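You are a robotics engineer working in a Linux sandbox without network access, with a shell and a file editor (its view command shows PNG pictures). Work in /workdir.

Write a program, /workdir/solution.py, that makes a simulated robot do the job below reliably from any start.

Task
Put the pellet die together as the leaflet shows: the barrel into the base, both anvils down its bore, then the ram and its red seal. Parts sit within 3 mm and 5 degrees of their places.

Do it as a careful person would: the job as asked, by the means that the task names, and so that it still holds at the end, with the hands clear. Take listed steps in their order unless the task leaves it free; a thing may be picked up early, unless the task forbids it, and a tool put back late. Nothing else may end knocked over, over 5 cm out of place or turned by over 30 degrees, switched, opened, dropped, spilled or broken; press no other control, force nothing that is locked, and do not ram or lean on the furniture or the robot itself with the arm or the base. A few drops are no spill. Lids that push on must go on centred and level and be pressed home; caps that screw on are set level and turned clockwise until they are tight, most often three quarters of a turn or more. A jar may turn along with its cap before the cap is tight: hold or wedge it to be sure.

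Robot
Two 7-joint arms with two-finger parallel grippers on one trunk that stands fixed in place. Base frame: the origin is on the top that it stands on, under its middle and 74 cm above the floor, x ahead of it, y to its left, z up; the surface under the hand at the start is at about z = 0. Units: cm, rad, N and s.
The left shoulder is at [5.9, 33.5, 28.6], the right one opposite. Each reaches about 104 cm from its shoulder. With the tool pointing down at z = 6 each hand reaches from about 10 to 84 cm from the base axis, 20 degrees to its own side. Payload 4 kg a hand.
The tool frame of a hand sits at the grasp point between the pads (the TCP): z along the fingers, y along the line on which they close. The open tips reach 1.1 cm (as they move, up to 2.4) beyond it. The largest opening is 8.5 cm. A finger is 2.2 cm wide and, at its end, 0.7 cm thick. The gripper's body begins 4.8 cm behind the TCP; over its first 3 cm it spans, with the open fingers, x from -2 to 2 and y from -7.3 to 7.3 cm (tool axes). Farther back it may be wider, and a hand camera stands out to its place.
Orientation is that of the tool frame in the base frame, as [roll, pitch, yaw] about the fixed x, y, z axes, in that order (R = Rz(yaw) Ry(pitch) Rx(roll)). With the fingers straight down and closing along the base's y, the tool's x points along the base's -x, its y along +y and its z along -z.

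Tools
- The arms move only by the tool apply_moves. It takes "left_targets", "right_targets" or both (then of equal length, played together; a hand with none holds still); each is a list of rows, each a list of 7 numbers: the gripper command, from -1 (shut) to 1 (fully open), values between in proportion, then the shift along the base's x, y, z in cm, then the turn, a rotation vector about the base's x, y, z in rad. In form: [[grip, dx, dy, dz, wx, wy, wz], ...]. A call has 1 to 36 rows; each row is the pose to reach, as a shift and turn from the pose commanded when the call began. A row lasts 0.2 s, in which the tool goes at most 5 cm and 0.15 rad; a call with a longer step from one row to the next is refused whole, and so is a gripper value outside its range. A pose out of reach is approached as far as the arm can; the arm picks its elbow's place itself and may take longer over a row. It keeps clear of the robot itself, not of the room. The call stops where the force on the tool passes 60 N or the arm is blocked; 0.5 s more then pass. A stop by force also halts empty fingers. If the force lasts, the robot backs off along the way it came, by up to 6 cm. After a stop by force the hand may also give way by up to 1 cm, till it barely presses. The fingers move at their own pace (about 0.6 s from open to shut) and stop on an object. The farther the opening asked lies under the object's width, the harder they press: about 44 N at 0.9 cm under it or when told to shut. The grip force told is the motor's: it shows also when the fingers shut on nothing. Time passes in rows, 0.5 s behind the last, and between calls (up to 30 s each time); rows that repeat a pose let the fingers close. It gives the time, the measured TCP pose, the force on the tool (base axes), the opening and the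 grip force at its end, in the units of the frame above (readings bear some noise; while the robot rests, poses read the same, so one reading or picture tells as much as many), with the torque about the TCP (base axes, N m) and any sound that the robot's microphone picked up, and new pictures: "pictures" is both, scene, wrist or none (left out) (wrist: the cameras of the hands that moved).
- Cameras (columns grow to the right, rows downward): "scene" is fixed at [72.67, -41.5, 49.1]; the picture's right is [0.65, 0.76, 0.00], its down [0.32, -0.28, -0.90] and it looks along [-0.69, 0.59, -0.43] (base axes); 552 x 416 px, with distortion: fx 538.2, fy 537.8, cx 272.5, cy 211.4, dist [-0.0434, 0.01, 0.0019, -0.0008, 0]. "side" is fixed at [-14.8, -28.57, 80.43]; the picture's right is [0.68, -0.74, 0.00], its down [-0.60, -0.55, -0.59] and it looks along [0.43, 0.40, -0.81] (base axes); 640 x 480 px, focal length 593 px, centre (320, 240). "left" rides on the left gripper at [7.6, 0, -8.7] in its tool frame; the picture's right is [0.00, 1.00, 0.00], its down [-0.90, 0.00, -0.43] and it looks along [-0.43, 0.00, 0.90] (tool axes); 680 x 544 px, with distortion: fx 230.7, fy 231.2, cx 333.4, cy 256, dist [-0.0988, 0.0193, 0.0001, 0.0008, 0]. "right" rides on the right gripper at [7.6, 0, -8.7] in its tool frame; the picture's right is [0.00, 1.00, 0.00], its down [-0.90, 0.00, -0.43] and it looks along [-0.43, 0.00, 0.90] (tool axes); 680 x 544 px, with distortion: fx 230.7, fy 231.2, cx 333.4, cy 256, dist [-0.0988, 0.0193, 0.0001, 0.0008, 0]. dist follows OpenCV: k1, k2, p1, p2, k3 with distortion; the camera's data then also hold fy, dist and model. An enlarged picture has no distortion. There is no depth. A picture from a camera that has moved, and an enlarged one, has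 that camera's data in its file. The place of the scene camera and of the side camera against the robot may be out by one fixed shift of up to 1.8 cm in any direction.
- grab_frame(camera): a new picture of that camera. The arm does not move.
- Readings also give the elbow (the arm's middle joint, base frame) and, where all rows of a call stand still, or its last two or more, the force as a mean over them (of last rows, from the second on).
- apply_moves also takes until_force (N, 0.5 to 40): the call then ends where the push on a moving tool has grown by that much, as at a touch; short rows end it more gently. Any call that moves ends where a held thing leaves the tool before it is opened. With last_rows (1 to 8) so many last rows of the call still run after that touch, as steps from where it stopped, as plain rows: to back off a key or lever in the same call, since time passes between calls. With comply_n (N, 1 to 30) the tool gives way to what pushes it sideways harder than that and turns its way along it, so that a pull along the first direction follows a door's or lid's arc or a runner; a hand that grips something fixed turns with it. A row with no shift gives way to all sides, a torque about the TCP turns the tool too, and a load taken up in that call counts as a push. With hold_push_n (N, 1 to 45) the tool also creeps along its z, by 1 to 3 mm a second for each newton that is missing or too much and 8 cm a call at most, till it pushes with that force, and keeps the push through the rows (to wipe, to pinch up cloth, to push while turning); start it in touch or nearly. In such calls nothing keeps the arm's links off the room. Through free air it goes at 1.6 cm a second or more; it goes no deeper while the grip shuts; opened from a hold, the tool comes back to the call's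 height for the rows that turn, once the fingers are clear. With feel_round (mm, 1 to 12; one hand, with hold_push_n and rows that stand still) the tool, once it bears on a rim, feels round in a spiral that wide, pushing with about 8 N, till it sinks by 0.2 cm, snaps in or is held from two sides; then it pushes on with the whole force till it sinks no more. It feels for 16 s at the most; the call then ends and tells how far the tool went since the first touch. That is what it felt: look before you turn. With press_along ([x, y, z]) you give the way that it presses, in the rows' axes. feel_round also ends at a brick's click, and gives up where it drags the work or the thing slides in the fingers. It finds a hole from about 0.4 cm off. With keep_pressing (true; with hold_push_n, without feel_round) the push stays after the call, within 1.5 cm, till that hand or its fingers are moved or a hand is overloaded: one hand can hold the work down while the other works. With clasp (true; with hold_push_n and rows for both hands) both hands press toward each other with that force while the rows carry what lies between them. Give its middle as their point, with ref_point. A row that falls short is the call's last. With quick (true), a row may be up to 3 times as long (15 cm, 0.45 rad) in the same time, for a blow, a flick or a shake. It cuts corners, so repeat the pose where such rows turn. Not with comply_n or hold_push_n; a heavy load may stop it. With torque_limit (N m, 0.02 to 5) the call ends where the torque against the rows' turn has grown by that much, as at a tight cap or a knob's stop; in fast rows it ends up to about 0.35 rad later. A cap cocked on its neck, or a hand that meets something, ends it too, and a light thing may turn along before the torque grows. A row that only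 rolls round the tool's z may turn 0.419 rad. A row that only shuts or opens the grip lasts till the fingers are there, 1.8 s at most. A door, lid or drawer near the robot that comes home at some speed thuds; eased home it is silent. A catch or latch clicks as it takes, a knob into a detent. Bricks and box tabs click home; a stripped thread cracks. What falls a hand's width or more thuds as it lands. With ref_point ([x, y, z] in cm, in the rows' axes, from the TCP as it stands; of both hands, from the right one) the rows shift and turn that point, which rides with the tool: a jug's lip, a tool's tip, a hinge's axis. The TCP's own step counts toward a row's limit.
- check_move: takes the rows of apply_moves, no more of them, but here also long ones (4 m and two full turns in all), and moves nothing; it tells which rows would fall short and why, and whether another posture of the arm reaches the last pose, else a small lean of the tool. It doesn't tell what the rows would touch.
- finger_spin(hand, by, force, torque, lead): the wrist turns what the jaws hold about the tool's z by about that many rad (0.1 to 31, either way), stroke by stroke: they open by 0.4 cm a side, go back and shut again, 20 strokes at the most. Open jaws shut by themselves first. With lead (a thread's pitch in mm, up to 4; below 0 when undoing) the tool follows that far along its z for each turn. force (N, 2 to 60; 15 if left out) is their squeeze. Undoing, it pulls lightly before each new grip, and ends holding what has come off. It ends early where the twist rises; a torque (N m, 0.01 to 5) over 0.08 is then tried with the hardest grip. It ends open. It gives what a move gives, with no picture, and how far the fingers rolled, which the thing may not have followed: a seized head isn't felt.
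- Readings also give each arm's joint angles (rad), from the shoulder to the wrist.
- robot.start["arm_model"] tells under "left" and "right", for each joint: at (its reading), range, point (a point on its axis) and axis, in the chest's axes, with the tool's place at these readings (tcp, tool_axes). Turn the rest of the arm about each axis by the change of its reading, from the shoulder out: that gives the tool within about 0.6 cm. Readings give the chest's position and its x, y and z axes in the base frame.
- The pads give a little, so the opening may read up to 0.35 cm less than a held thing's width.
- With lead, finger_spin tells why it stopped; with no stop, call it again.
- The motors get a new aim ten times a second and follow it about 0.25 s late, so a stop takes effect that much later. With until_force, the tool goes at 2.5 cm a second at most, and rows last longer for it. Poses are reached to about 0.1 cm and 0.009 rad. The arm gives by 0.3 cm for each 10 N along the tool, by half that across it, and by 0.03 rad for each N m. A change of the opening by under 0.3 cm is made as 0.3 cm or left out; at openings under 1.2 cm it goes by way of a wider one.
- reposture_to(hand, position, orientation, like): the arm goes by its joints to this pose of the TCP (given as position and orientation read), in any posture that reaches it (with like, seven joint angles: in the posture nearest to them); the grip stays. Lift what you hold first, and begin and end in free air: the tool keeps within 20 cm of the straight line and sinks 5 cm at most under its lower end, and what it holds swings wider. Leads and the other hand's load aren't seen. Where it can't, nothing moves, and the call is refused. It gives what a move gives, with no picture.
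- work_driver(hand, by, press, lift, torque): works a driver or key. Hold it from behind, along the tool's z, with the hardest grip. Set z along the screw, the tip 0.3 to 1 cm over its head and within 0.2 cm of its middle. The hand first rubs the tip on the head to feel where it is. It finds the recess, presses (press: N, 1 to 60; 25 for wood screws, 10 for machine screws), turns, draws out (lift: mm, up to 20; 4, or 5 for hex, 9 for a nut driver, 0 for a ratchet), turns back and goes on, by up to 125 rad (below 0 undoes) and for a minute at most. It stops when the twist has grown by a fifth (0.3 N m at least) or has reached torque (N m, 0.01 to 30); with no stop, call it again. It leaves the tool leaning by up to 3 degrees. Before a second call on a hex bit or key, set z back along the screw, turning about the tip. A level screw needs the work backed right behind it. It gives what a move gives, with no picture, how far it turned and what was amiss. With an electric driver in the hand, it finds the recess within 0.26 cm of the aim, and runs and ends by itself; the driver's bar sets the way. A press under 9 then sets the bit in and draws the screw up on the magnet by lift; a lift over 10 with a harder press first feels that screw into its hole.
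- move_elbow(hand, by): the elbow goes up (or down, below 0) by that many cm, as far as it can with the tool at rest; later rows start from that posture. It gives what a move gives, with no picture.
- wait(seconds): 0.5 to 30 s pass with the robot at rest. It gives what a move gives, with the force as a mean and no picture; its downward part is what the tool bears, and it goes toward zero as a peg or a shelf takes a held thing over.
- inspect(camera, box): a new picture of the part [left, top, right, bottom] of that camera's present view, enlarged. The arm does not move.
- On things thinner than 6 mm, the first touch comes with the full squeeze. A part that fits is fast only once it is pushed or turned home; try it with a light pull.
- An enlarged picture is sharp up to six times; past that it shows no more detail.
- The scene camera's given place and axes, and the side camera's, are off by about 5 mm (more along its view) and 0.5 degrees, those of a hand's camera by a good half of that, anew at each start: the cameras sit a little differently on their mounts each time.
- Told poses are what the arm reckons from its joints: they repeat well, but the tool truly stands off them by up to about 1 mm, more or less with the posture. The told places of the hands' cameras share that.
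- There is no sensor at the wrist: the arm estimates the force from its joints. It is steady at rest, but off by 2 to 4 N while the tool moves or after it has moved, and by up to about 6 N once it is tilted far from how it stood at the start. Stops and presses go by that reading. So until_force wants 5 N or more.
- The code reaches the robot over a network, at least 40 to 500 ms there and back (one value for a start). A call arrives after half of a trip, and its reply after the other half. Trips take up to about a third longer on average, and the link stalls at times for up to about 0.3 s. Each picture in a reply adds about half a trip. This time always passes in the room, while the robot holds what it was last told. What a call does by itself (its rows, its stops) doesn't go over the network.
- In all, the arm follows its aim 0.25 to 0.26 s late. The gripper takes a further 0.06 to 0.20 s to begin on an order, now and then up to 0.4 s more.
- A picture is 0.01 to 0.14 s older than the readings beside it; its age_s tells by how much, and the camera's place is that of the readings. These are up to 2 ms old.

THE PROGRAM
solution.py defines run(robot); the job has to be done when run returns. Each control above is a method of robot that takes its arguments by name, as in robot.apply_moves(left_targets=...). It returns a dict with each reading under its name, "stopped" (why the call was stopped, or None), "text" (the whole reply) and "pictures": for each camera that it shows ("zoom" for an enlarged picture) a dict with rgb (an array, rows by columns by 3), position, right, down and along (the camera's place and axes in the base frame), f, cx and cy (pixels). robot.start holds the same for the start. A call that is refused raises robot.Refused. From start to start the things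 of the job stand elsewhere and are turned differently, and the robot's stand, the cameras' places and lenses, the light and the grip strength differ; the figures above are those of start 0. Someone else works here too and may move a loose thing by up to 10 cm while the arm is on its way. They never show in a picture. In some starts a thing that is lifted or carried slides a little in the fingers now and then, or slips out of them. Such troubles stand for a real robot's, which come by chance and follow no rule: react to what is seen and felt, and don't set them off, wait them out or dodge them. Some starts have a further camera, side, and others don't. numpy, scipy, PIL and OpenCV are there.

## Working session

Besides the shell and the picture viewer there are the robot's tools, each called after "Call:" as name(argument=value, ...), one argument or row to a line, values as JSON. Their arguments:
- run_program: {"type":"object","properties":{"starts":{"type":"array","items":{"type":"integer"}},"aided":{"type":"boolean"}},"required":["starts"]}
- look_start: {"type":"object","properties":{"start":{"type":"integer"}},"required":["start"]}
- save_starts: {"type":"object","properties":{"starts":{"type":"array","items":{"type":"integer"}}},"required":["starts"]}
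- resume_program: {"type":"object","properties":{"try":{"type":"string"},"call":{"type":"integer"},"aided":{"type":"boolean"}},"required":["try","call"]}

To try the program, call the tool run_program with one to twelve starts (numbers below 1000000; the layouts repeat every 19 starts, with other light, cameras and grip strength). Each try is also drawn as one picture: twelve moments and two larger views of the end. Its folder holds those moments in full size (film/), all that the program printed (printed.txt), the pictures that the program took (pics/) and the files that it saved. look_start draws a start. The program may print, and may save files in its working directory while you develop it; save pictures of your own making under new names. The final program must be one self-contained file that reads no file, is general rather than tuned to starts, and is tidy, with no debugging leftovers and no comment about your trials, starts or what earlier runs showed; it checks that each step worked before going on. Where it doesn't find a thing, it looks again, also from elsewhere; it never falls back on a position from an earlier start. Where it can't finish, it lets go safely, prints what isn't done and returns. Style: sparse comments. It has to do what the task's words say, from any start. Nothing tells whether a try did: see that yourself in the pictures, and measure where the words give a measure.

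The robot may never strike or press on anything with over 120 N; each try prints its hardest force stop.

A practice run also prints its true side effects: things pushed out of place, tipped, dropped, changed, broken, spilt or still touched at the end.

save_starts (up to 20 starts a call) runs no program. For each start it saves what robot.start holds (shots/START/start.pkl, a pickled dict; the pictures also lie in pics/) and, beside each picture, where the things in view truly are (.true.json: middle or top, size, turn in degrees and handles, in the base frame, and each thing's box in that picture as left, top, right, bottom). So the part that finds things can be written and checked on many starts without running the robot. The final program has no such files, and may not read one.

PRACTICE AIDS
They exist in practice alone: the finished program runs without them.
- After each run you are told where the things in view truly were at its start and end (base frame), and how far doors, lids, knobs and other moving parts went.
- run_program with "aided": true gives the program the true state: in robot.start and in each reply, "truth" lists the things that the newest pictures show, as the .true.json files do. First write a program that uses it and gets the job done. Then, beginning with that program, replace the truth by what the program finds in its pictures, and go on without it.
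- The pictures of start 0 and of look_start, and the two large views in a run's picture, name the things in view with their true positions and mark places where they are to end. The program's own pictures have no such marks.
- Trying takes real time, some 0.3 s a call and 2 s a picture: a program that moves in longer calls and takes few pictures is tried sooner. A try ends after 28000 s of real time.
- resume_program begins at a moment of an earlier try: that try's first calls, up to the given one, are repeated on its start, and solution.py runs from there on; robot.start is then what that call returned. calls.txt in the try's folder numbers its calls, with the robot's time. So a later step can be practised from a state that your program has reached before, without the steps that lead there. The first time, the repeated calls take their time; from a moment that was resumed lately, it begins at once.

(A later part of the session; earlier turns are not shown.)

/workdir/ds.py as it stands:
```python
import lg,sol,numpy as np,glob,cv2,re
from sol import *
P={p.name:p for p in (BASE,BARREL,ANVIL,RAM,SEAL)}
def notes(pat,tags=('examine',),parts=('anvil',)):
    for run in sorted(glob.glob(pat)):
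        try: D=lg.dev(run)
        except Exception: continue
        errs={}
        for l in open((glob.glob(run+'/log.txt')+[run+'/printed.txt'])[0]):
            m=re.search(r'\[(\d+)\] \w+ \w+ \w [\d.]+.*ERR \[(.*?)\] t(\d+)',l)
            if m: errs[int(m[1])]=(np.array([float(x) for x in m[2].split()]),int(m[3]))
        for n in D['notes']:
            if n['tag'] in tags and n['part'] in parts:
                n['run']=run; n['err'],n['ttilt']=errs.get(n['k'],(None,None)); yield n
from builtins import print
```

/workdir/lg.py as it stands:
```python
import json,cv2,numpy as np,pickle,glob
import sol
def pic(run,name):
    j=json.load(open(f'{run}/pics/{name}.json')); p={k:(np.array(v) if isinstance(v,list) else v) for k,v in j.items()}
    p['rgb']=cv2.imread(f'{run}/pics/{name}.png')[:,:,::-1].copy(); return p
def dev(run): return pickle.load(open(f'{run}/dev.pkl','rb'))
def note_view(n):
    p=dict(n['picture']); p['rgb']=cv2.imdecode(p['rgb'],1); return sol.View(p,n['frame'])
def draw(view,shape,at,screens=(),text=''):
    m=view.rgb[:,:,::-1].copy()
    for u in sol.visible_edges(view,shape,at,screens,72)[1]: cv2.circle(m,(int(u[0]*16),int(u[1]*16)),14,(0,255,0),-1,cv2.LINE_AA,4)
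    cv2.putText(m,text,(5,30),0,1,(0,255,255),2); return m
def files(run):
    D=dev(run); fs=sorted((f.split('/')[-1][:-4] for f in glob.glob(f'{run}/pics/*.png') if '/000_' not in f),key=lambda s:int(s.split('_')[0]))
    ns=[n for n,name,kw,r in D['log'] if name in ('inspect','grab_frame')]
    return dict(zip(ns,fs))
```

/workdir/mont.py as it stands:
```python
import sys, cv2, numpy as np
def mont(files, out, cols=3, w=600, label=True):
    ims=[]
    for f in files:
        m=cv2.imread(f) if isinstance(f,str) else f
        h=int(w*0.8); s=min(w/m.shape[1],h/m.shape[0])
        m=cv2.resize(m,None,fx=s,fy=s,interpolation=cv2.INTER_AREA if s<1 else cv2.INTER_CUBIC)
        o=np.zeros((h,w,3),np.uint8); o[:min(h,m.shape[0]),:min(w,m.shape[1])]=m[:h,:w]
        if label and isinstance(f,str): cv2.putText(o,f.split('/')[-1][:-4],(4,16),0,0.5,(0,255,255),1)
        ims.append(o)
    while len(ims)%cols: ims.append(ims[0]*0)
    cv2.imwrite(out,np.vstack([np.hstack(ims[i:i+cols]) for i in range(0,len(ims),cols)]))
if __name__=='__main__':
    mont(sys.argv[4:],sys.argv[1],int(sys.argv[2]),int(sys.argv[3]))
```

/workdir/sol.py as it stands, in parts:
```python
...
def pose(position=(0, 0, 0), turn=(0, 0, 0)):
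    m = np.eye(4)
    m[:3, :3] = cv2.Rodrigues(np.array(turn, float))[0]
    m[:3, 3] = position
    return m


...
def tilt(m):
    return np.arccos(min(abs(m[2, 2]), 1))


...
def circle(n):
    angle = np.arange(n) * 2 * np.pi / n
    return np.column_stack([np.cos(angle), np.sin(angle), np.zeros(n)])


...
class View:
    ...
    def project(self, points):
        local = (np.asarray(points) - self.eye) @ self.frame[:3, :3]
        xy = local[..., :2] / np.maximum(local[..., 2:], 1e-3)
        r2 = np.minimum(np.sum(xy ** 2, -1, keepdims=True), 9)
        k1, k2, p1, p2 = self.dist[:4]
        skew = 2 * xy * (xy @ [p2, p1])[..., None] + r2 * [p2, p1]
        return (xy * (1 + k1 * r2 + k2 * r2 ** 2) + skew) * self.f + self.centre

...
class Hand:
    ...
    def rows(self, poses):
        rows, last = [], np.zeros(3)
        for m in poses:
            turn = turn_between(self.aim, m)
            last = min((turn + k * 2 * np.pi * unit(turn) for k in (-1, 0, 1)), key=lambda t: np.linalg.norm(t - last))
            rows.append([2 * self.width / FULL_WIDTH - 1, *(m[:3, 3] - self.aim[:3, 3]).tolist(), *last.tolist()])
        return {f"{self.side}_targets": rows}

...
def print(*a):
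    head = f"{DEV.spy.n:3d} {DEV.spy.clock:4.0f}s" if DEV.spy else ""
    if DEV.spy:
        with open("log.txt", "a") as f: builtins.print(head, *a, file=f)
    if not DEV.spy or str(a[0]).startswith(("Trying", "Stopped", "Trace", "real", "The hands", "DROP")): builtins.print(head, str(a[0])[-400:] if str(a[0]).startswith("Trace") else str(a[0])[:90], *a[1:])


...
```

```bash
cd /workdir; grep -v 'check:\|no route\|holder (' runs/019_start21/log.txt | sed -n '/ram is in place/,$p' | head -60 | cut -c1-190; echo; grep -v 'check:\|no route\|holder (' runs/019_start30/log.txt | sed -n '/ram is in place/,$p' | cut -c1-190
```

```text
165  249s The ram is in place.
166  249s   pick seal with right cost 2.8 tilt 0.30 lean 0.30 open 4.2 twist 2.1 at [13.2 -5.1  0.5] t0
172  259s    [50] examine seal r -0.93 [13.72 -3.32  0.96] tilt 22.7 77px/cm  ERR [6.52 2.98 0.46] t0
172  259s Trying the seal again: it isn't where it was.
172  259s   look 0 at [14. -5.  1.] for ['seal']
176  265s     comb seal [ 7.3 -6.2  0.5] 0.78 fallen False
177  265s    [51] examine seal r 0.83 [ 7.2  -6.24  0.5 ] tilt 0.0 45px/cm  ERR [0.   0.06 0.  ] t0
183  286s   pick seal with left cost 3.5 tilt 0.30 lean 0.30 open 4.2 twist 0.2 at [ 7.2 -6.2  0.5] t0
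189  299s    [52] examine seal l 0.74 [ 7.23 -6.52  0.5 ] tilt 0.0 79px/cm  ERR [ 0.03 -0.22 -0.  ] t0
191  302s    [53] examine seal l 0.63 [ 7.24 -6.46  0.51] tilt 0.0 98px/cm  ERR [ 0.04 -0.16  0.01] t0
193  306s   STOPPED stopped in row 2 (left hand): the held thing left the tool; the commanded pose is now the measured one
195  307s    [54] held seal l 0.59 [ 7.27 -6.47  2.57] tilt 0.7 105px/cm slid [-0.   -0.    0.04] 0.7  ERR [ 0.07 -0.27  0.07] t0
200  315s    [55] examine base l 0.47 [19.65 19.41  1.21] tilt 0.0 51px/cm  ERR [ 0.23 -0.18  0.01] t0
201  315s    [56] held seal l 0.53 [19.51 19.52 11.5 ] tilt 0.4 105px/cm slid [ 0.  0. -0.] 0.4  ERR [ 0.21 -0.18 -0.  ] t1
203  319s   lower: None [1.5 1.7 1.9]
204  319s    [57] held seal l 0.57 [19.63 19.38  9.76] tilt 0.0 105px/cm slid [-0.   -0.    0.02] 0.2  ERR [ 0.23 -0.12 -0.04] t1
204  319s   short 0.06 of entry 0.19
207  323s    [58] examine base l 0.53 [19.67 19.36  1.2 ] tilt 0.0 53px/cm  ERR [ 0.25 -0.23  0.  ] t0
208  323s    [59] on_axis seal l 0.69 [19.66 19.34  9.76] tilt 0.5 74px/cm  ERR [ 0.26 -0.16 -0.04] t1
213  329s    [60] examine base l 0.53 [19.66 19.42  1.21] tilt 0.0 51px/cm  ERR [ 0.25 -0.18  0.01] t0
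215  337s   STOPPED stopped in row 26 (left hand): the force on the tool passed its limit at 60 N (the readings are from after the stop); the commanded pose is now the measured one
215  337s   press short 3.28 [ 0.4 -0.2  5.9] stopped in row 26 (left hand): the force on the tool passed its limit at 60 N (the readings are from after the stop); the commanded pose is now 
217  340s    [61] examine base l 0.45 [19.66 19.4   1.24] tilt 0.0 51px/cm  ERR [ 0.25 -0.2   0.04] t0
218  340s    [62] on_axis seal l 0.70 [19.77 19.33  9.38] tilt 17.7 67px/cm  ERR [ 0.17 -0.17 -0.02] t20
222  346s    [63] examine base l 0.56 [19.64 19.41  1.21] tilt 0.0 51px/cm  ERR [ 0.23 -0.18  0.01] t0
224  353s   STOPPED stopped in row 23 (left hand): the force on the tool passed its limit at 64 N (the readings are from after the stop); the commanded pose is now the measured one
224  353s   press short 3.20 [2.2 0.7 3.5] stopped in row 23 (left hand): the force on the tool passed its limit at 64 N (the readings are from after the stop); the commanded pose is now the
226  356s    [64] examine base l 0.42 [19.66 19.37  1.22] tilt 0.0 52px/cm  ERR [ 0.25 -0.22  0.02] t0
227  356s    [65] on_axis seal l 0.75 [19.72 19.35  9.42] tilt 18.7 70px/cm  ERR [ 0.22 -0.15 -0.08] t20
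227  356s Trying the seal again: it isn't home.
230  361s    [66] examine base l 0.65 [19.65 19.45  1.24] tilt 0.0 50px/cm  ERR [ 0.23 -0.14  0.04] t0
231  361s    [67] on_axis seal l 0.50 [19.72 19.43  9.73] tilt 14.5 73px/cm  ERR [ 0.22 -0.07  0.23] t20
235  368s    [68] examine base l 0.57 [19.69 19.47  1.22] tilt 0.0 51px/cm  ERR [ 0.28 -0.12  0.02] t0
237  375s   STOPPED stopped in row 24 (left hand): the force on the tool passed its limit at 61 N (the readings are from after the stop); the commanded pose is now the measured one
237  375s   press short 3.32 [-1.6  0.5  7.5] stopped in row 24 (left hand): the force on the tool passed its limit at 61 N (the readings are from after the stop); the commanded pose is now 
239  378s    [69] examine base l 0.47 [19.69 19.45  1.17] tilt 0.0 51px/cm  ERR [ 0.28 -0.15 -0.03] t0
240  378s    [70] on_axis seal l 0.44 [19.77 19.48  9.29] tilt 11.4 68px/cm  ERR [ 0.17 -0.12 -0.11] t19
243  383s    [71] examine base l 0.58 [19.67 19.47  1.22] tilt 0.0 51px/cm  ERR [ 0.25 -0.13  0.02] t0
245  389s   STOPPED stopped in row 21 (left hand): the force on the tool passed its limit at 62 N (the readings are from after the stop); the commanded pose is now the measured one
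245  389s   press short 3.24 [ 1.1 -1.8  6.8] stopped in row 21 (left hand): the force on the tool passed its limit at 62 N (the readings are from after the stop); the commanded pose is now 
247  392s    [72] examine base l 0.41 [19.7  19.44  1.2 ] tilt 0.0 52px/cm  ERR [ 0.28 -0.15 -0.  ] t0
248  392s    [73] on_axis seal l 0.42 [19.79 19.54  9.35] tilt 11.7 70px/cm  ERR [ 0.29 -0.06 -0.15] t20
248  392s Trying the seal again: it isn't home.
251  397s    [74] examine base l 0.63 [19.66 19.44  1.24] tilt 0.0 50px/cm  ERR [ 0.24 -0.15  0.04] t0
252  397s    [75] on_axis seal l 0.46 [19.77 19.51  9.87] tilt 12.8 74px/cm  ERR [ 0.27 -0.09  0.37] t20
256  403s    [76] examine base l 0.55 [19.67 19.47  1.22] tilt 0.0 51px/cm  ERR [ 0.26 -0.12  0.02] t0
258  411s   STOPPED stopped in row 26 (left hand): the force on the tool passed its limit at 62 N (the readings are from after the stop); the commanded pose is now the measured one
258  411s   press short 3.21 [1.  0.4 1.8] stopped in row 26 (left hand): the force on the tool passed its limit at 62 N (the readings are from after the stop); the commanded pose is now the
260  414s    [77] examine base l 0.41 [19.66 19.45  1.23] tilt 0.0 51px/cm  ERR [ 0.25 -0.15  0.03] t0
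261  414s    [78] on_axis seal l 0.46 [19.78 19.49  9.4 ] tilt 12.0 68px/cm  ERR [ 0.28 -0.11 -0.1 ] t20
265  420s    [79] examine base l 0.57 [19.66 19.49  1.22] tilt 0.0 51px/cm  ERR [ 0.25 -0.1   0.02] t0
267  427s   STOPPED stopped in row 22 (left hand): the force on the tool passed its limit at 66 N (the readings are from after the stop); the commanded pose is now the measured one
267  427s   press short 3.30 [-0.6  0.9  6.1] stopped in row 22 (left hand): the force on the tool passed its limit at 66 N (the readings are from after the stop); the commanded pose is now 
269  430s    [80] examine base l 0.44 [19.7  19.43  1.21] tilt 0.0 51px/cm  ERR [ 0.29 -0.16  0.01] t0
270  430s    [81] on_axis seal l 0.42 [19.78 19.48  9.32] tilt 10.0 68px/cm  ERR [ 0.18 -0.12 -0.08] t20
270  430s Trying the seal again: it isn't home.
273  434s    [82] examine base l 0.53 [19.67 19.42  1.21] tilt 0.0 51px/cm  ERR [ 0.25 -0.18  0.01] t0
274  434s    [83] on_axis seal l 0.47 [19.77 19.5   9.85] tilt 12.6 73px/cm  ERR [ 0.17 -0.1   0.45] t20
278  441s    [84] examine base l 0.53 [19.68 19.49  1.22] tilt 0.0 51px/cm  ERR [ 0.27 -0.1   0.02] t0
280  449s   STOPPED stopped in row 27 (left hand): the force on the tool passed its limit at 62 N (the readings are from after the stop); the commanded pose is now the measured one

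129  211s The ram is in place.
130  211s   pick seal with left cost 8.4 tilt 0.31 lean 0.60 open 3.2 twist 2.4 at [ 13.3 -24.4   1.2] t29
136  222s    [39] examine seal l -0.96 [ 13.28 -24.22   1.07] tilt 28.9 79px/cm  ERR [-4.32  6.18  0.57] t0
136  222s Trying the seal again: it isn't where it was.
136  222s   look 0 at [ 14. -23.   1.] for ['seal']
143  241s     comb seal [ 17.6 -30.4   1. ] 0.64 fallen False
144  241s    [40] examine seal l 0.74 [ 17.75 -30.47   0.5 ] tilt 0.0 42px/cm  ERR [ 0.15 -0.07  0.  ] t0
145  241s   pick seal with left cost 2.3 tilt 0.15 lean 0.15 open 4.2 twist 1.6 at [ 17.8 -30.5   0.5] t0
152  259s    [41] examine seal l 0.70 [ 17.57 -30.44   0.53] tilt 0.0 79px/cm  ERR [-0.03 -0.04  0.03] t0
154  263s    [42] examine seal l 0.66 [ 17.62 -30.42   0.54] tilt 0.0 101px/cm  ERR [ 0.02 -0.02  0.04] t0
158  268s    [43] held seal l 0.71 [ 17.69 -30.4    2.66] tilt 0.8 108px/cm slid [-0.    0.    0.09] 1.0  ERR [ 0.09 -0.    0.16] t0
163  279s    [44] examine base l 0.55 [10.95 11.04  1.22] tilt 0.0 51px/cm  ERR [-0.16 -0.07  0.02] t0
164  279s    [45] held seal l 0.64 [10.91 11.04 11.49] tilt 0.7 108px/cm slid [ 0. -0.  0.] 0.2  ERR [ 0.01 -0.06  0.09] t1
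166  284s   lower: None [-0.8 -1.6  3. ]
167  284s    [46] held seal l 0.63 [10.95 11.06  9.9 ] tilt 0.5 109px/cm slid [-0.   0.   0.1] 0.1  ERR [ 0.05 -0.04  0.1 ] t1
167  284s   short 0.18 of entry 0.18
170  289s    [47] examine base l 0.57 [10.97 11.08  1.23] tilt 0.0 52px/cm  ERR [-0.14 -0.02  0.03] t0
171  289s    [48] on_axis seal l 0.66 [10.96 11.06  9.9 ] tilt 0.5 76px/cm  ERR [-0.04 -0.04  0.1 ] t1
176  297s    [49] examine base l 0.57 [10.97 11.08  1.22] tilt 0.0 51px/cm  ERR [-0.14 -0.02  0.02] t0
178  307s   STOPPED stopped in row 33 (left hand): the force on the tool passed its limit at 66 N (the readings are from after the stop); the commanded pose is now the measured one
178  307s   press short 2.58 [-0.8 -0.7  6.6] stopped in row 33 (left hand): the force on the tool passed its limit at 66 N (the readings are from after the stop); the commanded pose is now 
180  310s    [50] examine base l 0.45 [10.96 11.12  1.19] tilt 0.0 50px/cm  ERR [-0.14  0.01 -0.01] t0
181  310s    [51] on_axis seal l 0.66 [11.   11.07  8.8 ] tilt 4.1 67px/cm  ERR [-0.   -0.03  0.1 ] t4
185  318s    [52] examine base l 0.55 [10.97 11.06  1.21] tilt 0.0 51px/cm  ERR [-0.14 -0.04  0.01] t0
187  327s   press short 0.23 [ 1.3  0.3 20.3] None
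188  329s   press short -0.01 [ 0.9  0.7 22.8] None
189  331s   press short -0.01 [ 0.8  2.  33.3] None
190  332s   STOPPED stopped in row 4 (left hand): the held thing left the tool; the commanded pose is now the measured one
192  334s    [53] examine base l 0.52 [10.96 11.07  1.22] tilt 0.0 51px/cm  ERR [-0.15 -0.04  0.02] t0
193  334s    [54] on_axis seal l 0.71 [10.97 11.04  6.2 ] tilt 0.4 74px/cm  ERR [-0.03 -0.06  0.1 ] t1
193  334s The seal is in place.
196  345s real 550 s, cpu 43 s
```

```bash
cd /workdir; grep -v 'check:\|no route' runs/019_start24/log.txt | grep -n 'seal\|look\|holder' | head -60 | cut -c1-190; ls runs/019_start24/pics | head -40
```

```text
1:  0    0s    holder (19.9,-8.1,-100) 0.63 leaflet None 0.0
2:  0    0s    holder (20.1,-8.2,-102) 0.36 leaflet (43.6,26.6,-83) 5.9
3:  0    0s    holder (20.1,-8.2,-102) 0.00 leaflet (43.7,25.4,-83) 6.0
4:  0    0s    holder (20.1,-8.2,-102) 0.61 leaflet (43.7,25.4,-83) 6.0
6:  5    7s    holder (20.1,-8.2,-102) 0.00 leaflet (43.7,25.4,-83) 6.0
8: 10   13s    holder (20.7,-8.6,-100) 0.56 leaflet (43.7,25.4,-83) 6.0
9: 18   29s    holder (20.7,-8.7,-100) 0.64 leaflet (43.7,25.4,-83) 6.0
19: 28   29s   look 0 at [20. -8.  1.] for ['base']
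20: 32   54s    holder (20.7,-8.7,-100) 0.70 leaflet (43.7,25.4,-83) 6.0
21: 38   54s   look 1 at [ 5. 13.  1.] for ['base']
22: 41   64s    holder (20.8,-8.8,-100) 0.79 leaflet (43.7,25.4,-83) 6.0
25: 42   64s   look 0 at [20. -8.  1.] for ['seal']
26: 45   69s    holder (20.7,-8.7,-100) 0.72 leaflet (43.7,25.4,-83) 6.0
27: 50   69s   look 1 at [34. -7.  1.] for ['seal']
28: 54   85s    holder (20.7,-8.7,-100) 0.68 leaflet (43.7,25.4,-83) 6.0
29: 57   85s     comb seal [23.6  4.8  1. ] 0.48 fallen False
30: 58   85s    [7] examine seal r 0.12 [24.27  3.74  1.18] tilt 37.0 41px/cm  ERR [ 0.77 -1.16  0.68] t0
31: 61   85s   look 2 at [ -3. -11.   1.] for ['seal']
32: 66  107s    holder (20.8,-8.8,-100) 0.64 leaflet (43.7,25.4,-83) 6.0
34: 75  120s    holder (20.7,-8.7,-100) 0.69 leaflet (43.7,25.4,-83) 6.0
47:100  154s    holder (20.7,-8.6,-100) 0.73 leaflet (43.7,25.4,-83) 6.0
60:125  188s    holder (20.7,-8.6,-100) 0.69 leaflet (43.7,25.4,-83) 6.0
73:149  220s    holder (20.6,-8.7,-100) 0.76 leaflet (43.7,25.4,-83) 6.0
85:168  245s   look 0 at [20. -8.  1.] for ['seal']
86:172  252s    holder (20.6,-8.7,-100) 0.78 leaflet (43.7,25.4,-83) 6.0
87:177  252s   look 1 at [ 37. -17.   1.] for ['seal']
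88:180  267s    holder (20.5,-8.7,-100) 0.75 leaflet (43.7,25.4,-83) 6.0
89:185  267s   look 2 at [ -4. -17.   1.] for ['seal']
90:191  286s    holder (20.6,-8.8,-99) 0.61 leaflet (43.7,25.4,-83) 6.0
91:195  286s   look 3 at [-4. 10.  1.] for ['seal']
92:198  296s    holder (20.3,-8.5,-100) 0.87 leaflet (43.7,25.4,-83) 6.0
93:202  296s   look 4 at [ 53. -27.   1.] for ['seal']
94:208  319s    holder (20.3,-8.5,-100) 0.00 leaflet (43.7,25.4,-83) 6.0
95:213  319s   look 5 at [29. 25.  1.] for ['seal']
96:221  340s    holder (20.3,-8.5,-100) 0.00 leaflet (43.7,25.4,-83) 6.0
97:225  340s   look 6 at [  2. -40.   1.] for ['seal']
98:233  369s    holder (20.7,-8.6,-100) 0.53 leaflet (43.7,25.4,-83) 6.0
99:236  369s   look 7 at [60. 17.  1.] for ['seal']
100:244  390s    holder (20.7,-8.6,-100) 0.00 leaflet (43.7,25.4,-83) 6.0
101:247  390s   look 8 at [17. -5.  1.] for ['seal']
102:252  399s    holder (20.5,-8.6,-100) 0.75 leaflet (43.7,25.4,-83) 6.0
103:258  399s   look 9 at [  3. -22.   1.] for ['seal']
104:262  422s    holder (20.6,-8.7,-100) 0.71 leaflet (43.7,25.4,-83) 6.0
105:266  422s   look 10 at [ 16. -56.   1.] for ['seal']
106:274  447s    holder (20.6,-8.7,-100) 0.00 leaflet (43.7,25.4,-83) 6.0
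107:278  447s   look 11 at [32. 19.  1.] for ['seal']
108:286  464s    holder (20.6,-8.7,-100) 0.00 leaflet (43.7,25.4,-83) 6.0
109:289  464s   look 12 at [ 3. 41.  1.] for ['seal']
110:294  484s    holder (20.8,-9.0,-100) 0.71 leaflet (43.7,25.4,-83) 6.0
111:295  484s   look 13 at [60. -4.  1.] for ['seal']
112:302  502s    holder (20.8,-9.0,-100) 0.00 leaflet (43.7,25.4,-83) 6.0
113:307  502s   look 14 at [-7.  0.  1.] for ['seal']
114:315  524s    holder (20.5,-8.5,-100) 0.70 leaflet (43.7,25.4,-83) 6.0
115:318  524s     comb seal [22.5  5.1  0.5] 0.32 fallen False
116:319  524s    [40] examine seal l 0.21 [22.53  5.1   0.5 ] tilt 0.0 36px/cm  ERR [-0.97  0.2   0.  ] t0
117:319  524s   look 15 at [34. 16.  1.] for ['seal']
118:323  540s    holder (20.5,-8.9,-100) 0.76 leaflet (43.7,25.5,-83) 6.0
119:324  540s Stopped, as the seal wasn't found. Not in place: seal.
000_left.json
000_left.png
000_right.json
000_right.png
000_scene.json
000_scene.png
000_side.json
000_side.png
003_zoom.json
003_zoom.png
006_left.json
006_left.png
009_zoom.json
009_zoom.png
012_right.json
012_right.png
022_right.json
022_right.png
023_zoom.json
023_zoom.png
024_zoom.json
024_zoom.png
025_zoom.json
025_zoom.png
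027_zoom.json
027_zoom.png
028_zoom.json
028_zoom.png
030_zoom.json
030_zoom.png
031_zoom.json
031_zoom.png
032_zoom.json
032_zoom.png
034_zoom.json
034_zoom.png
035_zoom.json
035_zoom.png
040_right.json
040_right.png
```

```bash
cd /workdir; python3 mont.py v/a.jpg 4 420 runs/019_start24/dbg/007.jpg runs/019_start24/dbg/040.jpg runs/019_start24/pics/022_right.png runs/019_start24/pics/000_right.png runs/019_start21/dbg/05[679].jpg runs/019_start21/dbg/06[025].jpg runs/019_start30/dbg/048.jpg runs/019_start30/dbg/051.jpg; python3 - <<'E'
from ds import *
for run,calls in (('runs/019_start21',(212,213,214,215,216)),('runs/019_start30',(175,176,177,178,179,186,187))):
    for n,name,kw,r in lg.dev(run)['log']:
        if n in calls: print(n,name,r.get('left_position'),r.get('left_orientation'),r.get('left_opening'),r.get('left_contact_force'),r.get('left_wrist_torque'), np.array(kw.get('left_targets',[[0]]))[-1])
E
```

```text
212 apply_moves [19.53, 19.44, 14.63] [-3.136, 0.304, -0.524] 1.69 [1.1, 2.0, 0.2] [-0.31, 0.26, -0.02] [-0.6   0.    0.   -3.06  0.    0.    0.  ]
213 inspect None None None None None [0]
214 apply_moves [19.5, 19.52, 13.23] [-3.129, 0.298, -0.52] 1.69 [0.1, 1.4, 0.2] [-0.04, 0.16, -0.21] [-0.6  -0.04  0.03 -1.36 -0.   -0.    0.  ]
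215 apply_moves [19.82, 19.25, 12.4] [3.139, 0.298, -0.527] 1.64 [0.4, -0.2, 5.9] [0.13, 0.22, -0.25] [-0.6   0.    0.   -4.24 -0.   -0.   -0.  ]
216 apply_moves [19.81, 19.29, 20.64] [3.14, 0.295, -0.527] 1.64 [0.4, 0.9, 0.5] [-0.03, 0.18, -0.1] [-0.6   0.    0.    8.16  0.    0.    0.  ]
175 apply_moves [10.82, 11.31, 14.71] [-3.142, 0.154, -0.789] 1.72 [-1.1, -0.3, 2.5] [-0.01, -0.06, 0.01] [-0.6  0.   0.  -3.1  0.  -0.  -0. ]
176 inspect None None None None None [0]
177 apply_moves [10.81, 11.4, 13.25] [3.138, 0.147, -0.787] 1.72 [-0.6, -1.3, 1.5] [0.08, 0.11, -0.05] [-0.6  -0.01  0.04 -1.42 -0.   -0.   -0.  ]
178 apply_moves [11.12, 10.76, 11.69] [-3.134, 0.117, -0.792] 0.88 [-0.8, -0.7, 6.6] [0.0, -0.18, 0.1] [-0.6   0.    0.   -4.24 -0.   -0.   -0.  ]
179 apply_moves [11.06, 10.89, 19.93] [-3.138, 0.118, -0.792] 1.76 [-1.2, -1.3, -0.5] [0.05, -0.16, -0.14] [-0.6   0.    0.    8.27  0.    0.    0.  ]
186 apply_moves [10.85, 11.42, 12.19] [3.138, 0.148, -0.784] 1.76 [0.4, -0.8, 1.9] [0.09, 0.1, 0.1] [-0.6  -0.03 -0.02 -1.42 -0.01  0.01  0.  ]
187 apply_moves [10.86, 11.25, 9.33] [3.14, 0.143, -0.784] 1.8 [1.3, 0.3, 20.3] [-0.07, 0.19, 0.09] [-0.6  0.   0.  -3.4 -0.  -0.   0. ]
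```

View /workdir/v/a.jpg

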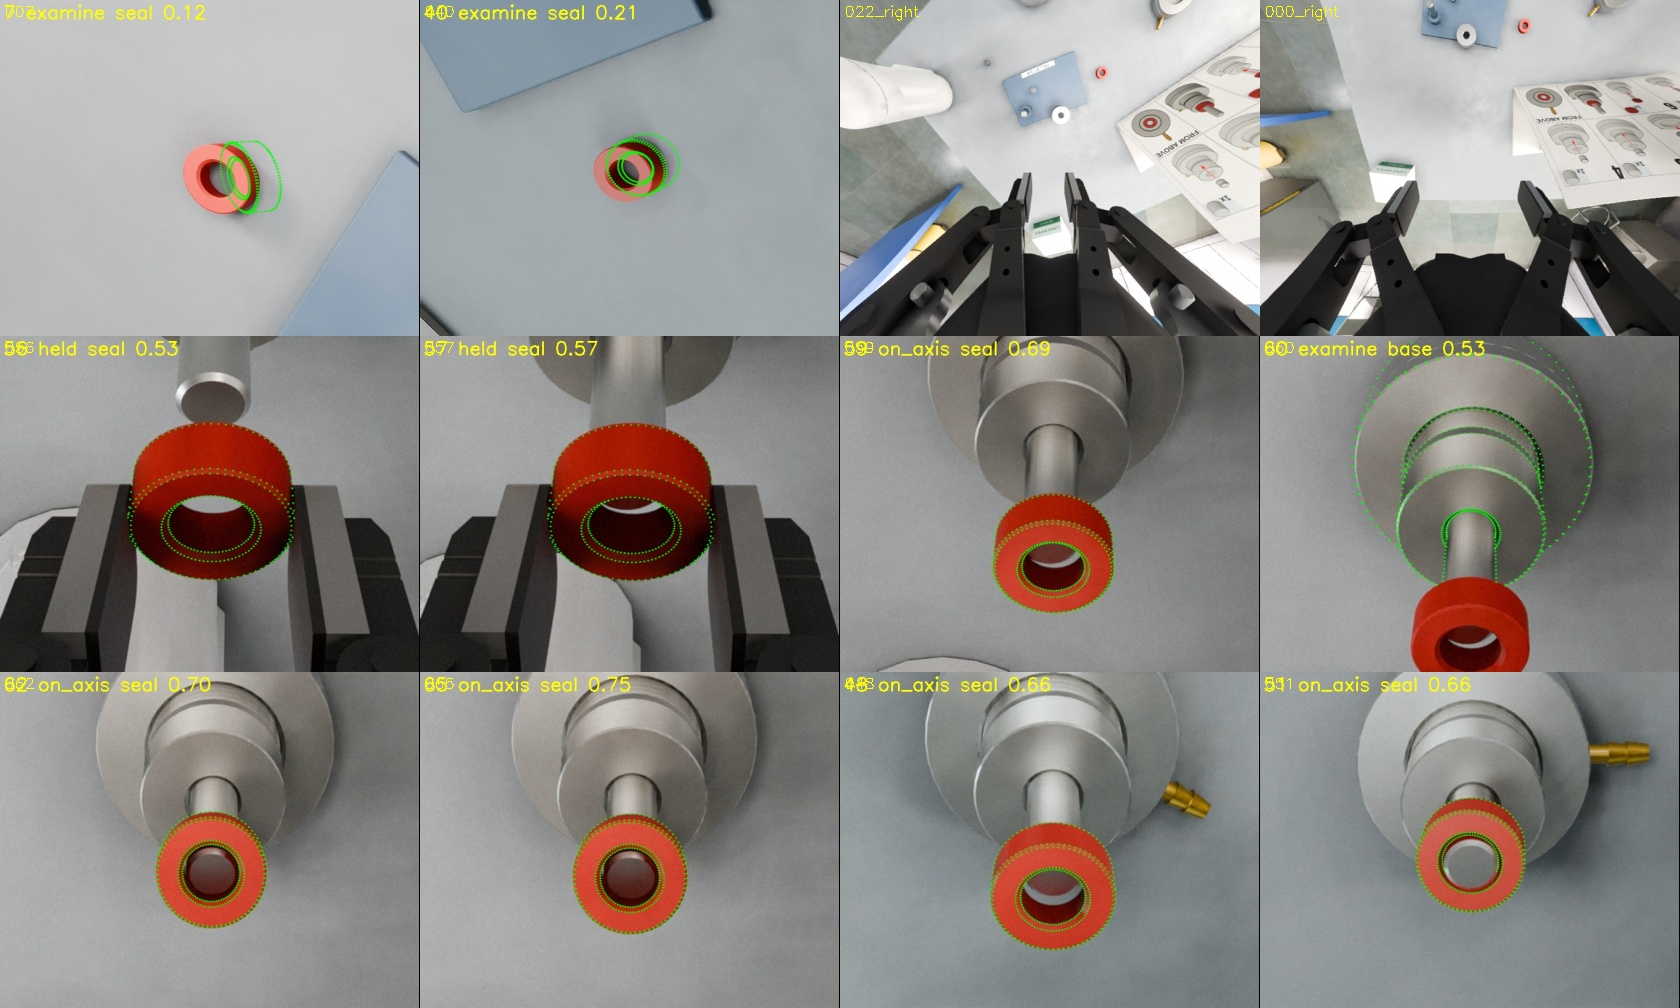

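```bash
cd /workdir; python3 - <<'E'
from ds import *
from scipy.spatial.transform import Rotation as R
for run in sorted(glob.glob('runs/01[3-9]_*')):
    try: D=lg.dev(run)
    except Exception: continue
    ax=[n for n in D['notes'] if n['tag']=='on_axis' and n['part']=='seal']
    if len(ax)<2: continue
    a,b=ax[:2]; out=''
    for n,name,kw,r in D['log']:
        if a['call']<n<b['call'] and name=='apply_moves':
            side='left' if 'left_targets' in kw else 'right'; rows=np.array(kw[side+'_targets'])
            if rows[-1,3]<-3 and len(rows)>20 and abs(rows[-1,1])<0.1:
                m=R.from_euler('xyz',r[side+'_orientation']).as_matrix()
                out=f"{side} lean {np.arccos(-m[2,2]):.2f} open {r[side+'_opening']} F {r[side+'_contact_force']} {'STOP' if r['stopped'] else ''}"
    print(run[5:],f"before z{a['at'][2,3]:.2f} t{np.degrees(tilt(a['at'])):.0f} after z{b['at'][2,3]:.2f} t{np.degrees(tilt(b['at'])):.0f}",out)
E
cat > t_red.py <<'E'
from ds import *
res={}
for n in notes('runs/01[5-9]_*',('examine',),('seal','anvil','ram')):
    if n['err'] is None or n['score']<0.45 and not (n['part']=='seal' and np.linalg.norm(n['err'])<1.6): continue
    v=lg.note_view(n); part=P[n['part']]; at=n['at'] if n['score']>0.45 else pose(n['at'][:3,3]-n['err'])
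    face=at[:3,3]+part.height/2*at[2,2]*at[:3,2]
    ring=v.project(face+0.575*(part.radius+0.65)*circle(12)@at[:3,:3].T); u,w=np.clip(ring,0,v.size-1).astype(int).T
    r,g,b=(c[w,u] for c in v.channels)
    res.setdefault((n['run'][5:],n['part']),[]).append((np.median((r-g)/(r+g+20)),np.median(r),np.median(g),np.median(b)))
for k,v in res.items():
    v=np.array(v)
    if k[1]=='seal': print(k[0],v[np.argmin(v[:,0])].round(2))
print('steel max',max(np.array(v)[:,0].max() for k,v in res.items() if k[1]!='seal'))
E
python3 t_red.py
```

```text
013_start1 before z9.85 t0 after z6.14 t0 left lean 0.14 open 1.76 F [1.3, 1.3, 30.0] 
013_start2 before z9.80 t0 after z6.18 t0 right lean 0.01 open 1.73 F [2.5, -0.5, 13.8] 
013_start3 before z9.70 t1 after z6.16 t1 left lean 0.01 open 1.73 F [-0.3, 1.2, 18.3] 
013_start4 before z9.83 t0 after z6.17 t0 left lean 0.00 open 1.71 F [-1.0, 2.8, 17.5] 
014_start6 before z9.67 t0 after z6.06 t0 left lean 0.00 open 1.72 F [-0.5, -1.1, 11.6] 
015_start10 before z9.86 t0 after z6.17 t1 left lean 0.01 open 1.71 F [-2.3, 1.7, 16.4] 
015_start11 before z9.73 t0 after z6.17 t1 left lean 0.14 open 1.75 F [-1.5, -1.3, 27.1] 
015_start12 before z9.70 t1 after z6.12 t1 right lean 0.15 open 1.76 F [-0.5, 0.6, 22.7] 
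015_start17 before z9.78 t0 after z6.16 t0 right lean 0.01 open 1.72 F [-1.2, -3.1, 11.7] 
015_start5 before z9.91 t1 after z6.16 t0 right lean 0.00 open 1.72 F [-0.1, -3.1, 9.0] 
015_start8 before z9.71 t0 after z6.11 t1 left lean 0.01 open 1.76 F [-1.5, 0.8, 15.6] 
015_start9 before z9.87 t0 after z6.16 t0 left lean 0.01 open 1.71 F [-0.2, 1.5, 11.0] 
016_start14 before z9.75 t0 after z6.20 t1 left lean 0.01 open 1.68 F [-0.6, 2.2, 15.1] 
016_start15 before z9.62 t1 after z6.13 t0 right lean 0.01 open 1.73 F [0.3, -1.1, 16.1] 
016_start16 before z9.78 t1 after z6.13 t1 left lean 0.00 open 1.76 F [1.2, 1.6, 6.4] 
016_start18 before z9.69 t0 after z6.14 t0 left lean 0.00 open 1.76 F [-0.6, 1.5, 16.3] 
017_start16 before z9.80 t1 after z6.09 t0 right lean 0.00 open 1.68 F [0.4, 1.2, 8.4] 
018_start13 before z9.82 t0 after z6.31 t1 left lean 0.01 open 1.67 F [-0.2, -0.5, 16.4] 
018_start19 before z9.76 t0 after z6.17 t0 right lean 0.01 open 1.73 F [-1.1, 1.3, 12.9] 
018_start5 before z9.83 t0 after z6.22 t0 right lean 0.00 open 1.72 F [0.1, -3.6, 10.2] 
018_start7 before z9.82 t0 after z6.19 t1 right lean 0.01 open 1.72 F [2.6, -0.3, 13.9] 
019_start20 before z9.75 t1 after z6.19 t1 left lean 0.14 open 1.72 F [1.8, 1.3, 29.8] 
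019_start21 before z9.76 t1 after z9.38 t18 left lean 0.30 open 1.64 F [0.4, -0.2, 5.9] STOP
019_start22 before z9.65 t1 after z6.12 t0 left lean 0.01 open 1.73 F [0.2, -0.7, 11.8] 
019_start23 before z9.82 t1 after z6.17 t1 left lean 0.00 open 1.73 F [2.2, 1.8, 7.2] 
019_start25 before z9.75 t1 after z6.06 t0 left lean 0.01 open 1.73 F [1.9, 3.3, 8.4] 
019_start26 before z9.79 t0 after z6.20 t0 right lean 0.00 open 1.71 F [-1.7, 0.4, 15.6] 
019_start27 before z9.79 t1 after z6.14 t0 left lean 0.01 open 1.73 F [-1.1, -0.1, 11.0] 
019_start28 before z9.82 t0 after z6.17 t0 left lean 0.00 open 1.77 F [-0.1, 1.6, 11.2] 
019_start29 before z9.76 t0 after z6.11 t0 left lean 0.00 open 1.71 F [-1.1, 1.7, 9.4] 
019_start30 before z9.90 t1 after z8.80 t4 left lean 0.12 open 0.88 F [-0.8, -0.7, 6.6] STOP
019_start31 before z9.74 t1 after z6.12 t0 right lean 0.14 open 1.71 F [0.4, -1.3, 22.5] 
015_start10 [  0.35 235.8  107.74  93.46]
015_start11 [  0.41 225.56  87.97  67.55]
015_start12 [  0.32 225.26 110.76  96.59]
015_start17 [  0.27 204.18 114.01 102.27]
015_start5 [  0.3  241.86 126.02 112.38]
015_start7 [  0.5  201.11  61.16  44.94]
015_start8 [  0.34 212.78  99.88  87.67]
015_start9 [  0.3  209.02 107.26  97.09]
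016_start13 [  0.4  200.74  81.12  66.16]
016_start14 [  0.4  197.59  78.29  62.12]
016_start15 [  0.28 230.86 126.54 112.55]
016_start16 [  0.31 194.98  97.38  86.79]
016_start18 [  0.34 236.69 110.78  93.15]
016_start19 [  0.41 222.28  87.87  68.32]
017_start13 [  0.4  221.8   90.18  74.18]
017_start16 [  0.31 186.42  93.44  83.93]
017_start19 [  0.41 222.48  87.76  68.28]
017_start7 [  0.5  198.46  59.26  43.94]
018_start13 [  0.4  208.57  84.76  69.56]
018_start19 [  0.41 221.04  85.99  66.87]
018_start5 [  0.3  242.7  127.16 113.19]
018_start7 [  0.4  213.46  86.69  72.56]
019_start20 [  0.29 224.15 120.4  106.58]
019_start21 [  0.41 225.55  88.04  69.61]
019_start22 [  0.45 225.37  80.17  61.72]
019_start23 [  0.26 229.55 130.44 121.37]
019_start24 [  0.21 203.62 131.38 124.07]
019_start25 [  0.21 203.04 129.33 127.52]
019_start26 [  0.5  222.19  67.13  44.37]
019_start27 [  0.27 225.57 124.78 109.52]
019_start28 [  0.3  239.07 122.73 108.22]
019_start29 [  0.31 215.24 109.09  95.93]
019_start30 [  0.3  225.48 118.28 106.54]
019_start31 [  0.34 229.07 106.51  90.41]
steel max 0.06894501
```

```bash
cd /workdir; sed -n 208,218p runs/019_start21/calls.txt | cut -c1-150; cat > solution.py <<'E'
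import numpy as np
from scipy.spatial.transform import Rotation as R
def run(robot):
    g = -0.6
    def go(d, n=1, w=(0,0,0), **kw):
        r = robot.apply_moves(left_targets=[[g, *(np.array(d) * (k + 1) / n).tolist(), *(np.array(w) * (k + 1) / n).tolist()] for k in range(n)], **kw)
        return r
    def show(tag, r): print(tag, r["left_position"], r["left_orientation"], r["left_opening"], r["left_contact_force"], r["left_wrist_torque"], (r["stopped"] or "")[:30])
    x = np.array([np.cos(-0.524), np.sin(-0.524), 0])
    show("at", go(-0.36 * x, 2))
    for i in range(14):
        r = go([0, 0, -0.33], 3)
        show(i, r)
        if r["left_contact_force"][2] > 40: break
    show("up", go([0, 0, 9], 9))
    robot.inspect(camera="left", box=[240, 150, 440, 310])
    # touch the table leaning and straight
    y = np.array([-x[1], x[0], 0])
    show("aside", go([8, -12, 0], 6))
    g = -1
    for turn in (0.3, -0.3, -0.3, -0.3):
        n = 6
        show("turn", go([0, 0, 0], n, turn * y))
        z = go([0, 0, 0])["left_position"][2]
        if z > 6: go([0, 0, 5 - z], 8)
        r = go([0, 0, -4], 36, until_force=8); show("touch", r)
        r = go([0, 0, -0.3], 3); show("more", r)
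        r = go([0, 0, -0.3], 3); show("more", r)
        go([0, 0, 3], 4)
E
```

```text
208 323.7 s inspect
209 325.8 s check_move
210 327.0 s apply_moves
211 328.0 s apply_moves
212 329.2 s apply_moves
213 329.3 s inspect
214 331.1 s apply_moves
215 337.0 s apply_moves
216 339.8 s apply_moves
217 339.9 s inspect
218 340.9 s inspect
```

Call:
resume_program(
  try="019_start21",
  call=214,
  aided=true,
)

```text
start 21: the program ran to its end; ended at 393 s after 36 calls; force stops 0; side effects: none; picture: runs/020_start21/film.png
truly, at the start (base frame, cm): die base middle [18.5, 20.0, 1.2], turned 66.0 degrees; die barrel middle [26.1, -2.9, 2.8], turned 180.0 degrees; die anvil middle [22.0, -14.8, 0.5], turned -9.0 degrees; die anvil middle [6.4, -12.6, 0.5], turned -84.0 degrees; die ram middle [23.5, -6.8, 3.7], turned -90.0 degrees; ram seal middle [13.2, -5.1, 0.5], turned -99.0 degrees; pellet die leaflet middle [47.5, 20.1, 13.3], turned -93.0 degrees; die parts holder middle [21.0, -0.7, 1.2], turned -90.0 degrees; lens wipe box middle [64.0, -31.0, 3.5], turned -97.0 degrees
truly, at the end (base frame, cm): die base middle [18.5, 20.0, 1.2], turned 66.0 degrees; die barrel middle [19.4, 19.6, 3.6], turned -165.0 degrees; die anvil middle [19.5, 19.6, 2.1], turned 17.0 degrees; die anvil middle [19.4, 19.6, 3.1], turned -52.0 degrees; die ram middle [19.4, 19.6, 6.5], turned -74.0 degrees; ram seal middle [19.5, 19.5, 9.3], turned -54.0 degrees; die parts holder middle [21.0, -0.8, 1.2], turned -90.0 degrees; pellet die leaflet middle [47.5, 20.1, 13.3], turned -93.0 degrees
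19.19, 19.6, 13.23] [-3.131, 0.297, -0.522] 1.69 [0.8, 0.4, -0.6] [0.07, 0.14, -0.03] 
0 [19.18, 19.6, 12.92] [-3.131, 0.299, -0.52] 1.69 [1.6, 1.0, 0.7] [-0.06, 0.46, -0.01] 
1 [19.23, 19.6, 12.76] [-3.131, 0.297, -0.522] 1.69 [0.4, 1.4, 4.1] [-0.15, 0.09, -0.12] 
2 [19.27, 19.53, 12.55] [-3.131, 0.295, -0.52] 1.69 [1.3, 1.9, 9.4] [-0.02, 0.09, 0.01] 
3 [19.29, 19.56, 12.52] [-3.133, 0.294, -0.522] 1.69 [1.9, 0.7, 19.4] [-0.02, 0.15, -0.07] 
4 [19.38, 19.53, 12.49] [-3.133, 0.291, -0.522] 1.77 [1.8, 1.0, 28.1] [-0.11, 0.14, -0.03] 
5 [19.35, 19.49, 12.44] [-3.133, 0.29, -0.522] 1.77 [2.0, 1.3, 33.7] [-0.04, 0.15, -0.02] 
6 [19.44, 19.5, 12.32] [-3.135, 0.29, -0.524] 1.85 [0.6, 0.8, 42.1] [0.0, 0.01, -0.04] 
up [19.15, 19.65, 14.5] [-3.131, 0.297, -0.52] 1.69 [0.4, 1.6, 2.1] [-0.2, 0.1, -0.24] stopped in row 4 (left hand): 
aside [27.12, 7.61, 14.44] [-3.13, 0.3, -0.522] 1.69 [-0.7, 1.7, 1.3] [-0.18, -0.16, 0.11] 
turn [27.22, 7.68, 14.54] [-3.129, 0.593, -0.52] 0.0 [1.4, 1.7, 1.7] [-0.16, 0.23, -0.01] 
touch [27.21, 7.62, 3.46] [-3.129, 0.593, -0.52] 0.0 [1.6, 1.3, 2.2] [-0.08, 0.06, -0.05] stopped in row 18 (left hand):
more [27.2, 7.62, 3.45] [-3.131, 0.595, -0.52] 0.0 [0.6, 2.4, 9.3] [-0.07, 0.1, -0.04] 
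more [27.21, 7.62, 3.44] [-3.131, 0.599, -0.52] 0.0 [0.1, 2.9, 17.0] [-0.02, 0.17, -0.05] 
turn [27.14, 7.68, 5.85] [-3.131, 0.295, -0.517] 0.0 [-0.4, 1.5, 1.1] [-0.15, -0.08, -0.11] 
touch [27.16, 7.65, 3.37] [-3.131, 0.296, -0.516] 0.0 [1.3, 1.4, 0.6] [-0.07, 0.28, -0.01] stopped in row 26 (left hand):
more [27.15, 7.64, 3.36] [-3.131, 0.296, -0.516] 0.0 [0.6, 2.6, 8.6] [-0.1, 0.3, -0.03] 
more [27.15, 7.65, 3.35] [-3.133, 0.297, -0.517] 0.0 [-0.1, 3.8, 16.3] [-0.09, 0.33, -0.03] 
turn [27.13, 7.6, 5.83] [-3.133, -0.002, -0.52] 0.0 [0.4, -0.3, 0.6] [0.18, 0.15, -0.11] 
touch [27.16, 7.65, 3.27] [-3.133, 0.0, -0.52] 0.0 [-1.5, 0.0, 6.4] [0.24, -0.12, -0.16] stopped in row 27 (left hand):
more [27.17, 7.64, 3.26] [-3.135, 0.0, -0.52] 0.0 [-2.0, 0.1, 10.0] [0.25, -0.06, -0.18] 
more [27.17, 7.64, 3.26] [-3.135, 0.0, -0.52] 0.0 [-2.9, 1.4, 18.4] [0.26, 0.01, -0.2] 
turn [27.11, 7.6, 5.63] [-3.133, -0.304, -0.52] 0.0 [0.3, 0.6, -0.4] [0.05, 0.18, -0.05] 
touch [27.09, 7.68, 3.51] [-3.133, -0.302, -0.522] 0.0 [-0.1, 0.7, 4.7] [0.07, 0.42, -0.29] stopped in row 23 (left hand):
more [27.11, 7.65, 3.5] [-3.135, -0.304, -0.522] 0.0 [-0.9, 1.2, 11.7] [0.15, 0.39, -0.23] 
more [27.11, 7.65, 3.5] [-3.135, -0.306, -0.52] 0.0 [-1.9, 2.4, 20.2] [0.19, 0.45, -0.22]
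```

```bash
cd /workdir; ls runs/020_start21/pics runs/020_start21/film | head -30; grep -o 'ram seal[^;]*' runs/020_start21/printed.txt | head; python3 mont.py v/a.jpg 2 680 runs/020_start21/pics/*zoom.png runs/019_start21/dbg/062.jpg
```

```text
runs/020_start21/film:
00_0s.png
01_23s.png
02_43s.png
03_68s.png
04_93s.png
05_113s.png
06_142s.png
07_173s.png
08_216s.png
09_277s.png
10_327s.png
11_393s.png

runs/020_start21/pics:
261_zoom.json
261_zoom.png
```

View /workdir/v/a.jpg

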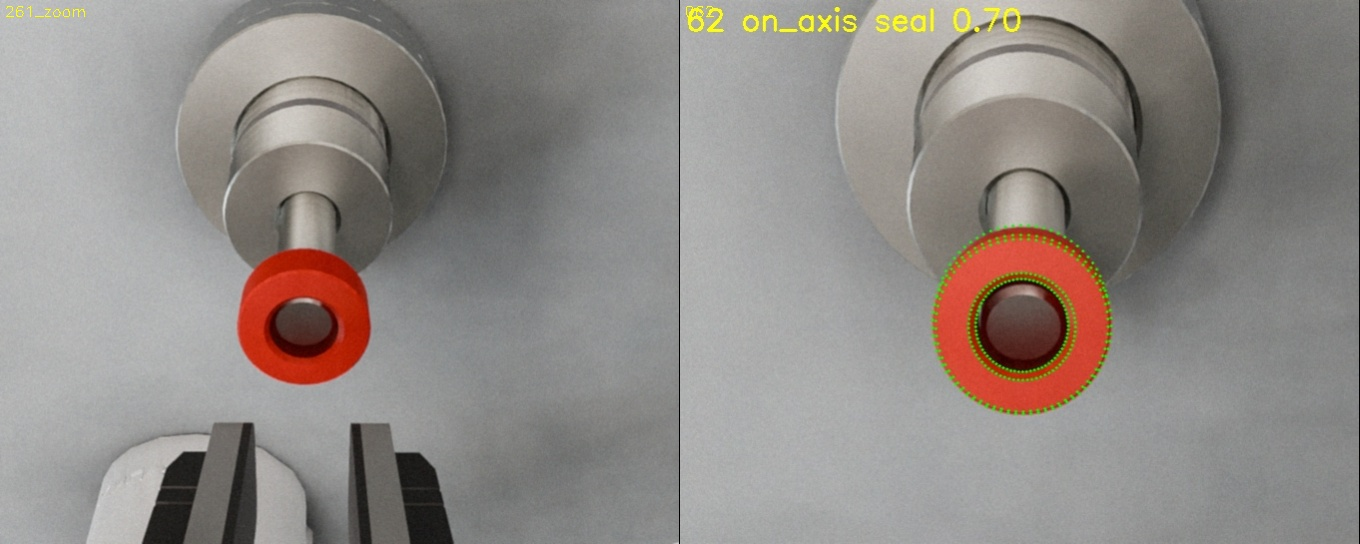

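```bash
cd /workdir; for f in runs/01[5-9]_*/log.txt; do grep -v 'check:\|no route' $f | awk -v f=$f '/ pick /{for(i=1;i<=NF;i++) if($i=="lean") lean=$(i+1); part=$4} /lower:/{st=($4=="None")?"free":"stop"} /short .* of entry/{ if(part=="anvil") print lean, $4, $7, st}'; done | sort | awk '{printf "%s | ", $0; if(NR%6==0) print ""}'; echo; grep -h ' pick ' runs/019_*/log.txt | awk '{print $4, $12}' | sort | uniq -c
```

```text
0.00 -0.01 0.46 free | 0.00 -0.02 0.43 free | 0.00 -0.02 0.44 free | 0.00 -0.02 0.49 free | 0.00 -0.03 0.46 free | 0.00 -0.03 0.49 free | 
0.00 -0.04 0.45 free | 0.00 -0.04 0.46 free | 0.00 -0.04 0.50 free | 0.00 -0.05 0.42 free | 0.00 -0.06 0.46 free | 0.00 -0.08 0.49 free | 
0.00 0.00 0.43 free | 0.00 0.00 0.48 free | 0.00 0.01 0.42 free | 0.00 0.02 0.39 free | 0.00 0.02 0.40 free | 0.00 0.03 0.41 free | 
0.00 0.05 0.50 free | 0.00 0.06 0.45 free | 0.00 0.07 0.41 free | 0.00 0.08 0.44 free | 0.00 0.29 0.43 free | 0.15 -0.00 0.45 free | 
0.15 -0.00 0.47 free | 0.15 -0.02 0.50 stop | 0.15 0.00 0.50 free | 0.15 0.01 0.43 free | 0.15 0.01 0.47 free | 0.15 0.02 0.44 free | 
0.15 0.02 0.45 free | 0.15 0.02 0.48 free | 0.15 0.02 0.48 free | 0.15 0.02 0.50 free | 0.15 0.03 0.44 free | 0.15 0.03 0.46 free | 
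0.15 0.04 0.42 free | 0.15 0.04 0.45 free | 0.15 0.05 0.44 free | 0.15 0.05 0.50 free | 0.15 0.06 0.45 free | 0.15 0.06 0.52 free | 
0.15 0.07 0.40 free | 0.15 0.07 0.41 free | 0.30 -0.01 0.49 free | 0.30 0.02 0.49 free | 0.30 0.03 0.51 free | 0.30 0.05 0.47 free | 
0.30 0.06 0.49 free | 0.30 0.09 0.44 free | 0.30 0.09 0.45 free | 0.30 0.09 0.48 free | 0.30 0.10 0.40 free | 0.30 0.11 0.42 free | 
0.30 0.11 0.42 free | 0.30 0.42 0.50 stop | 0.45 -0.01 0.39 free | 0.45 0.07 0.44 free | 0.45 0.08 0.45 free | 0.45 0.10 0.46 free | 
0.45 0.10 0.47 free | 0.45 0.11 0.52 free | 0.45 0.12 0.46 free | 0.45 0.13 0.46 free | 0.45 0.15 0.45 free | 0.45 0.26 0.46 free | 

     10 anvil 0.00
      9 anvil 0.15
      4 anvil 0.30
      5 anvil 0.45
      9 barrel 0.00
      3 barrel 0.15
      7 ram 0.00
      6 ram 0.15
      5 seal 0.00
      3 seal 0.15
      3 seal 0.30
      2 seal 0.60
```

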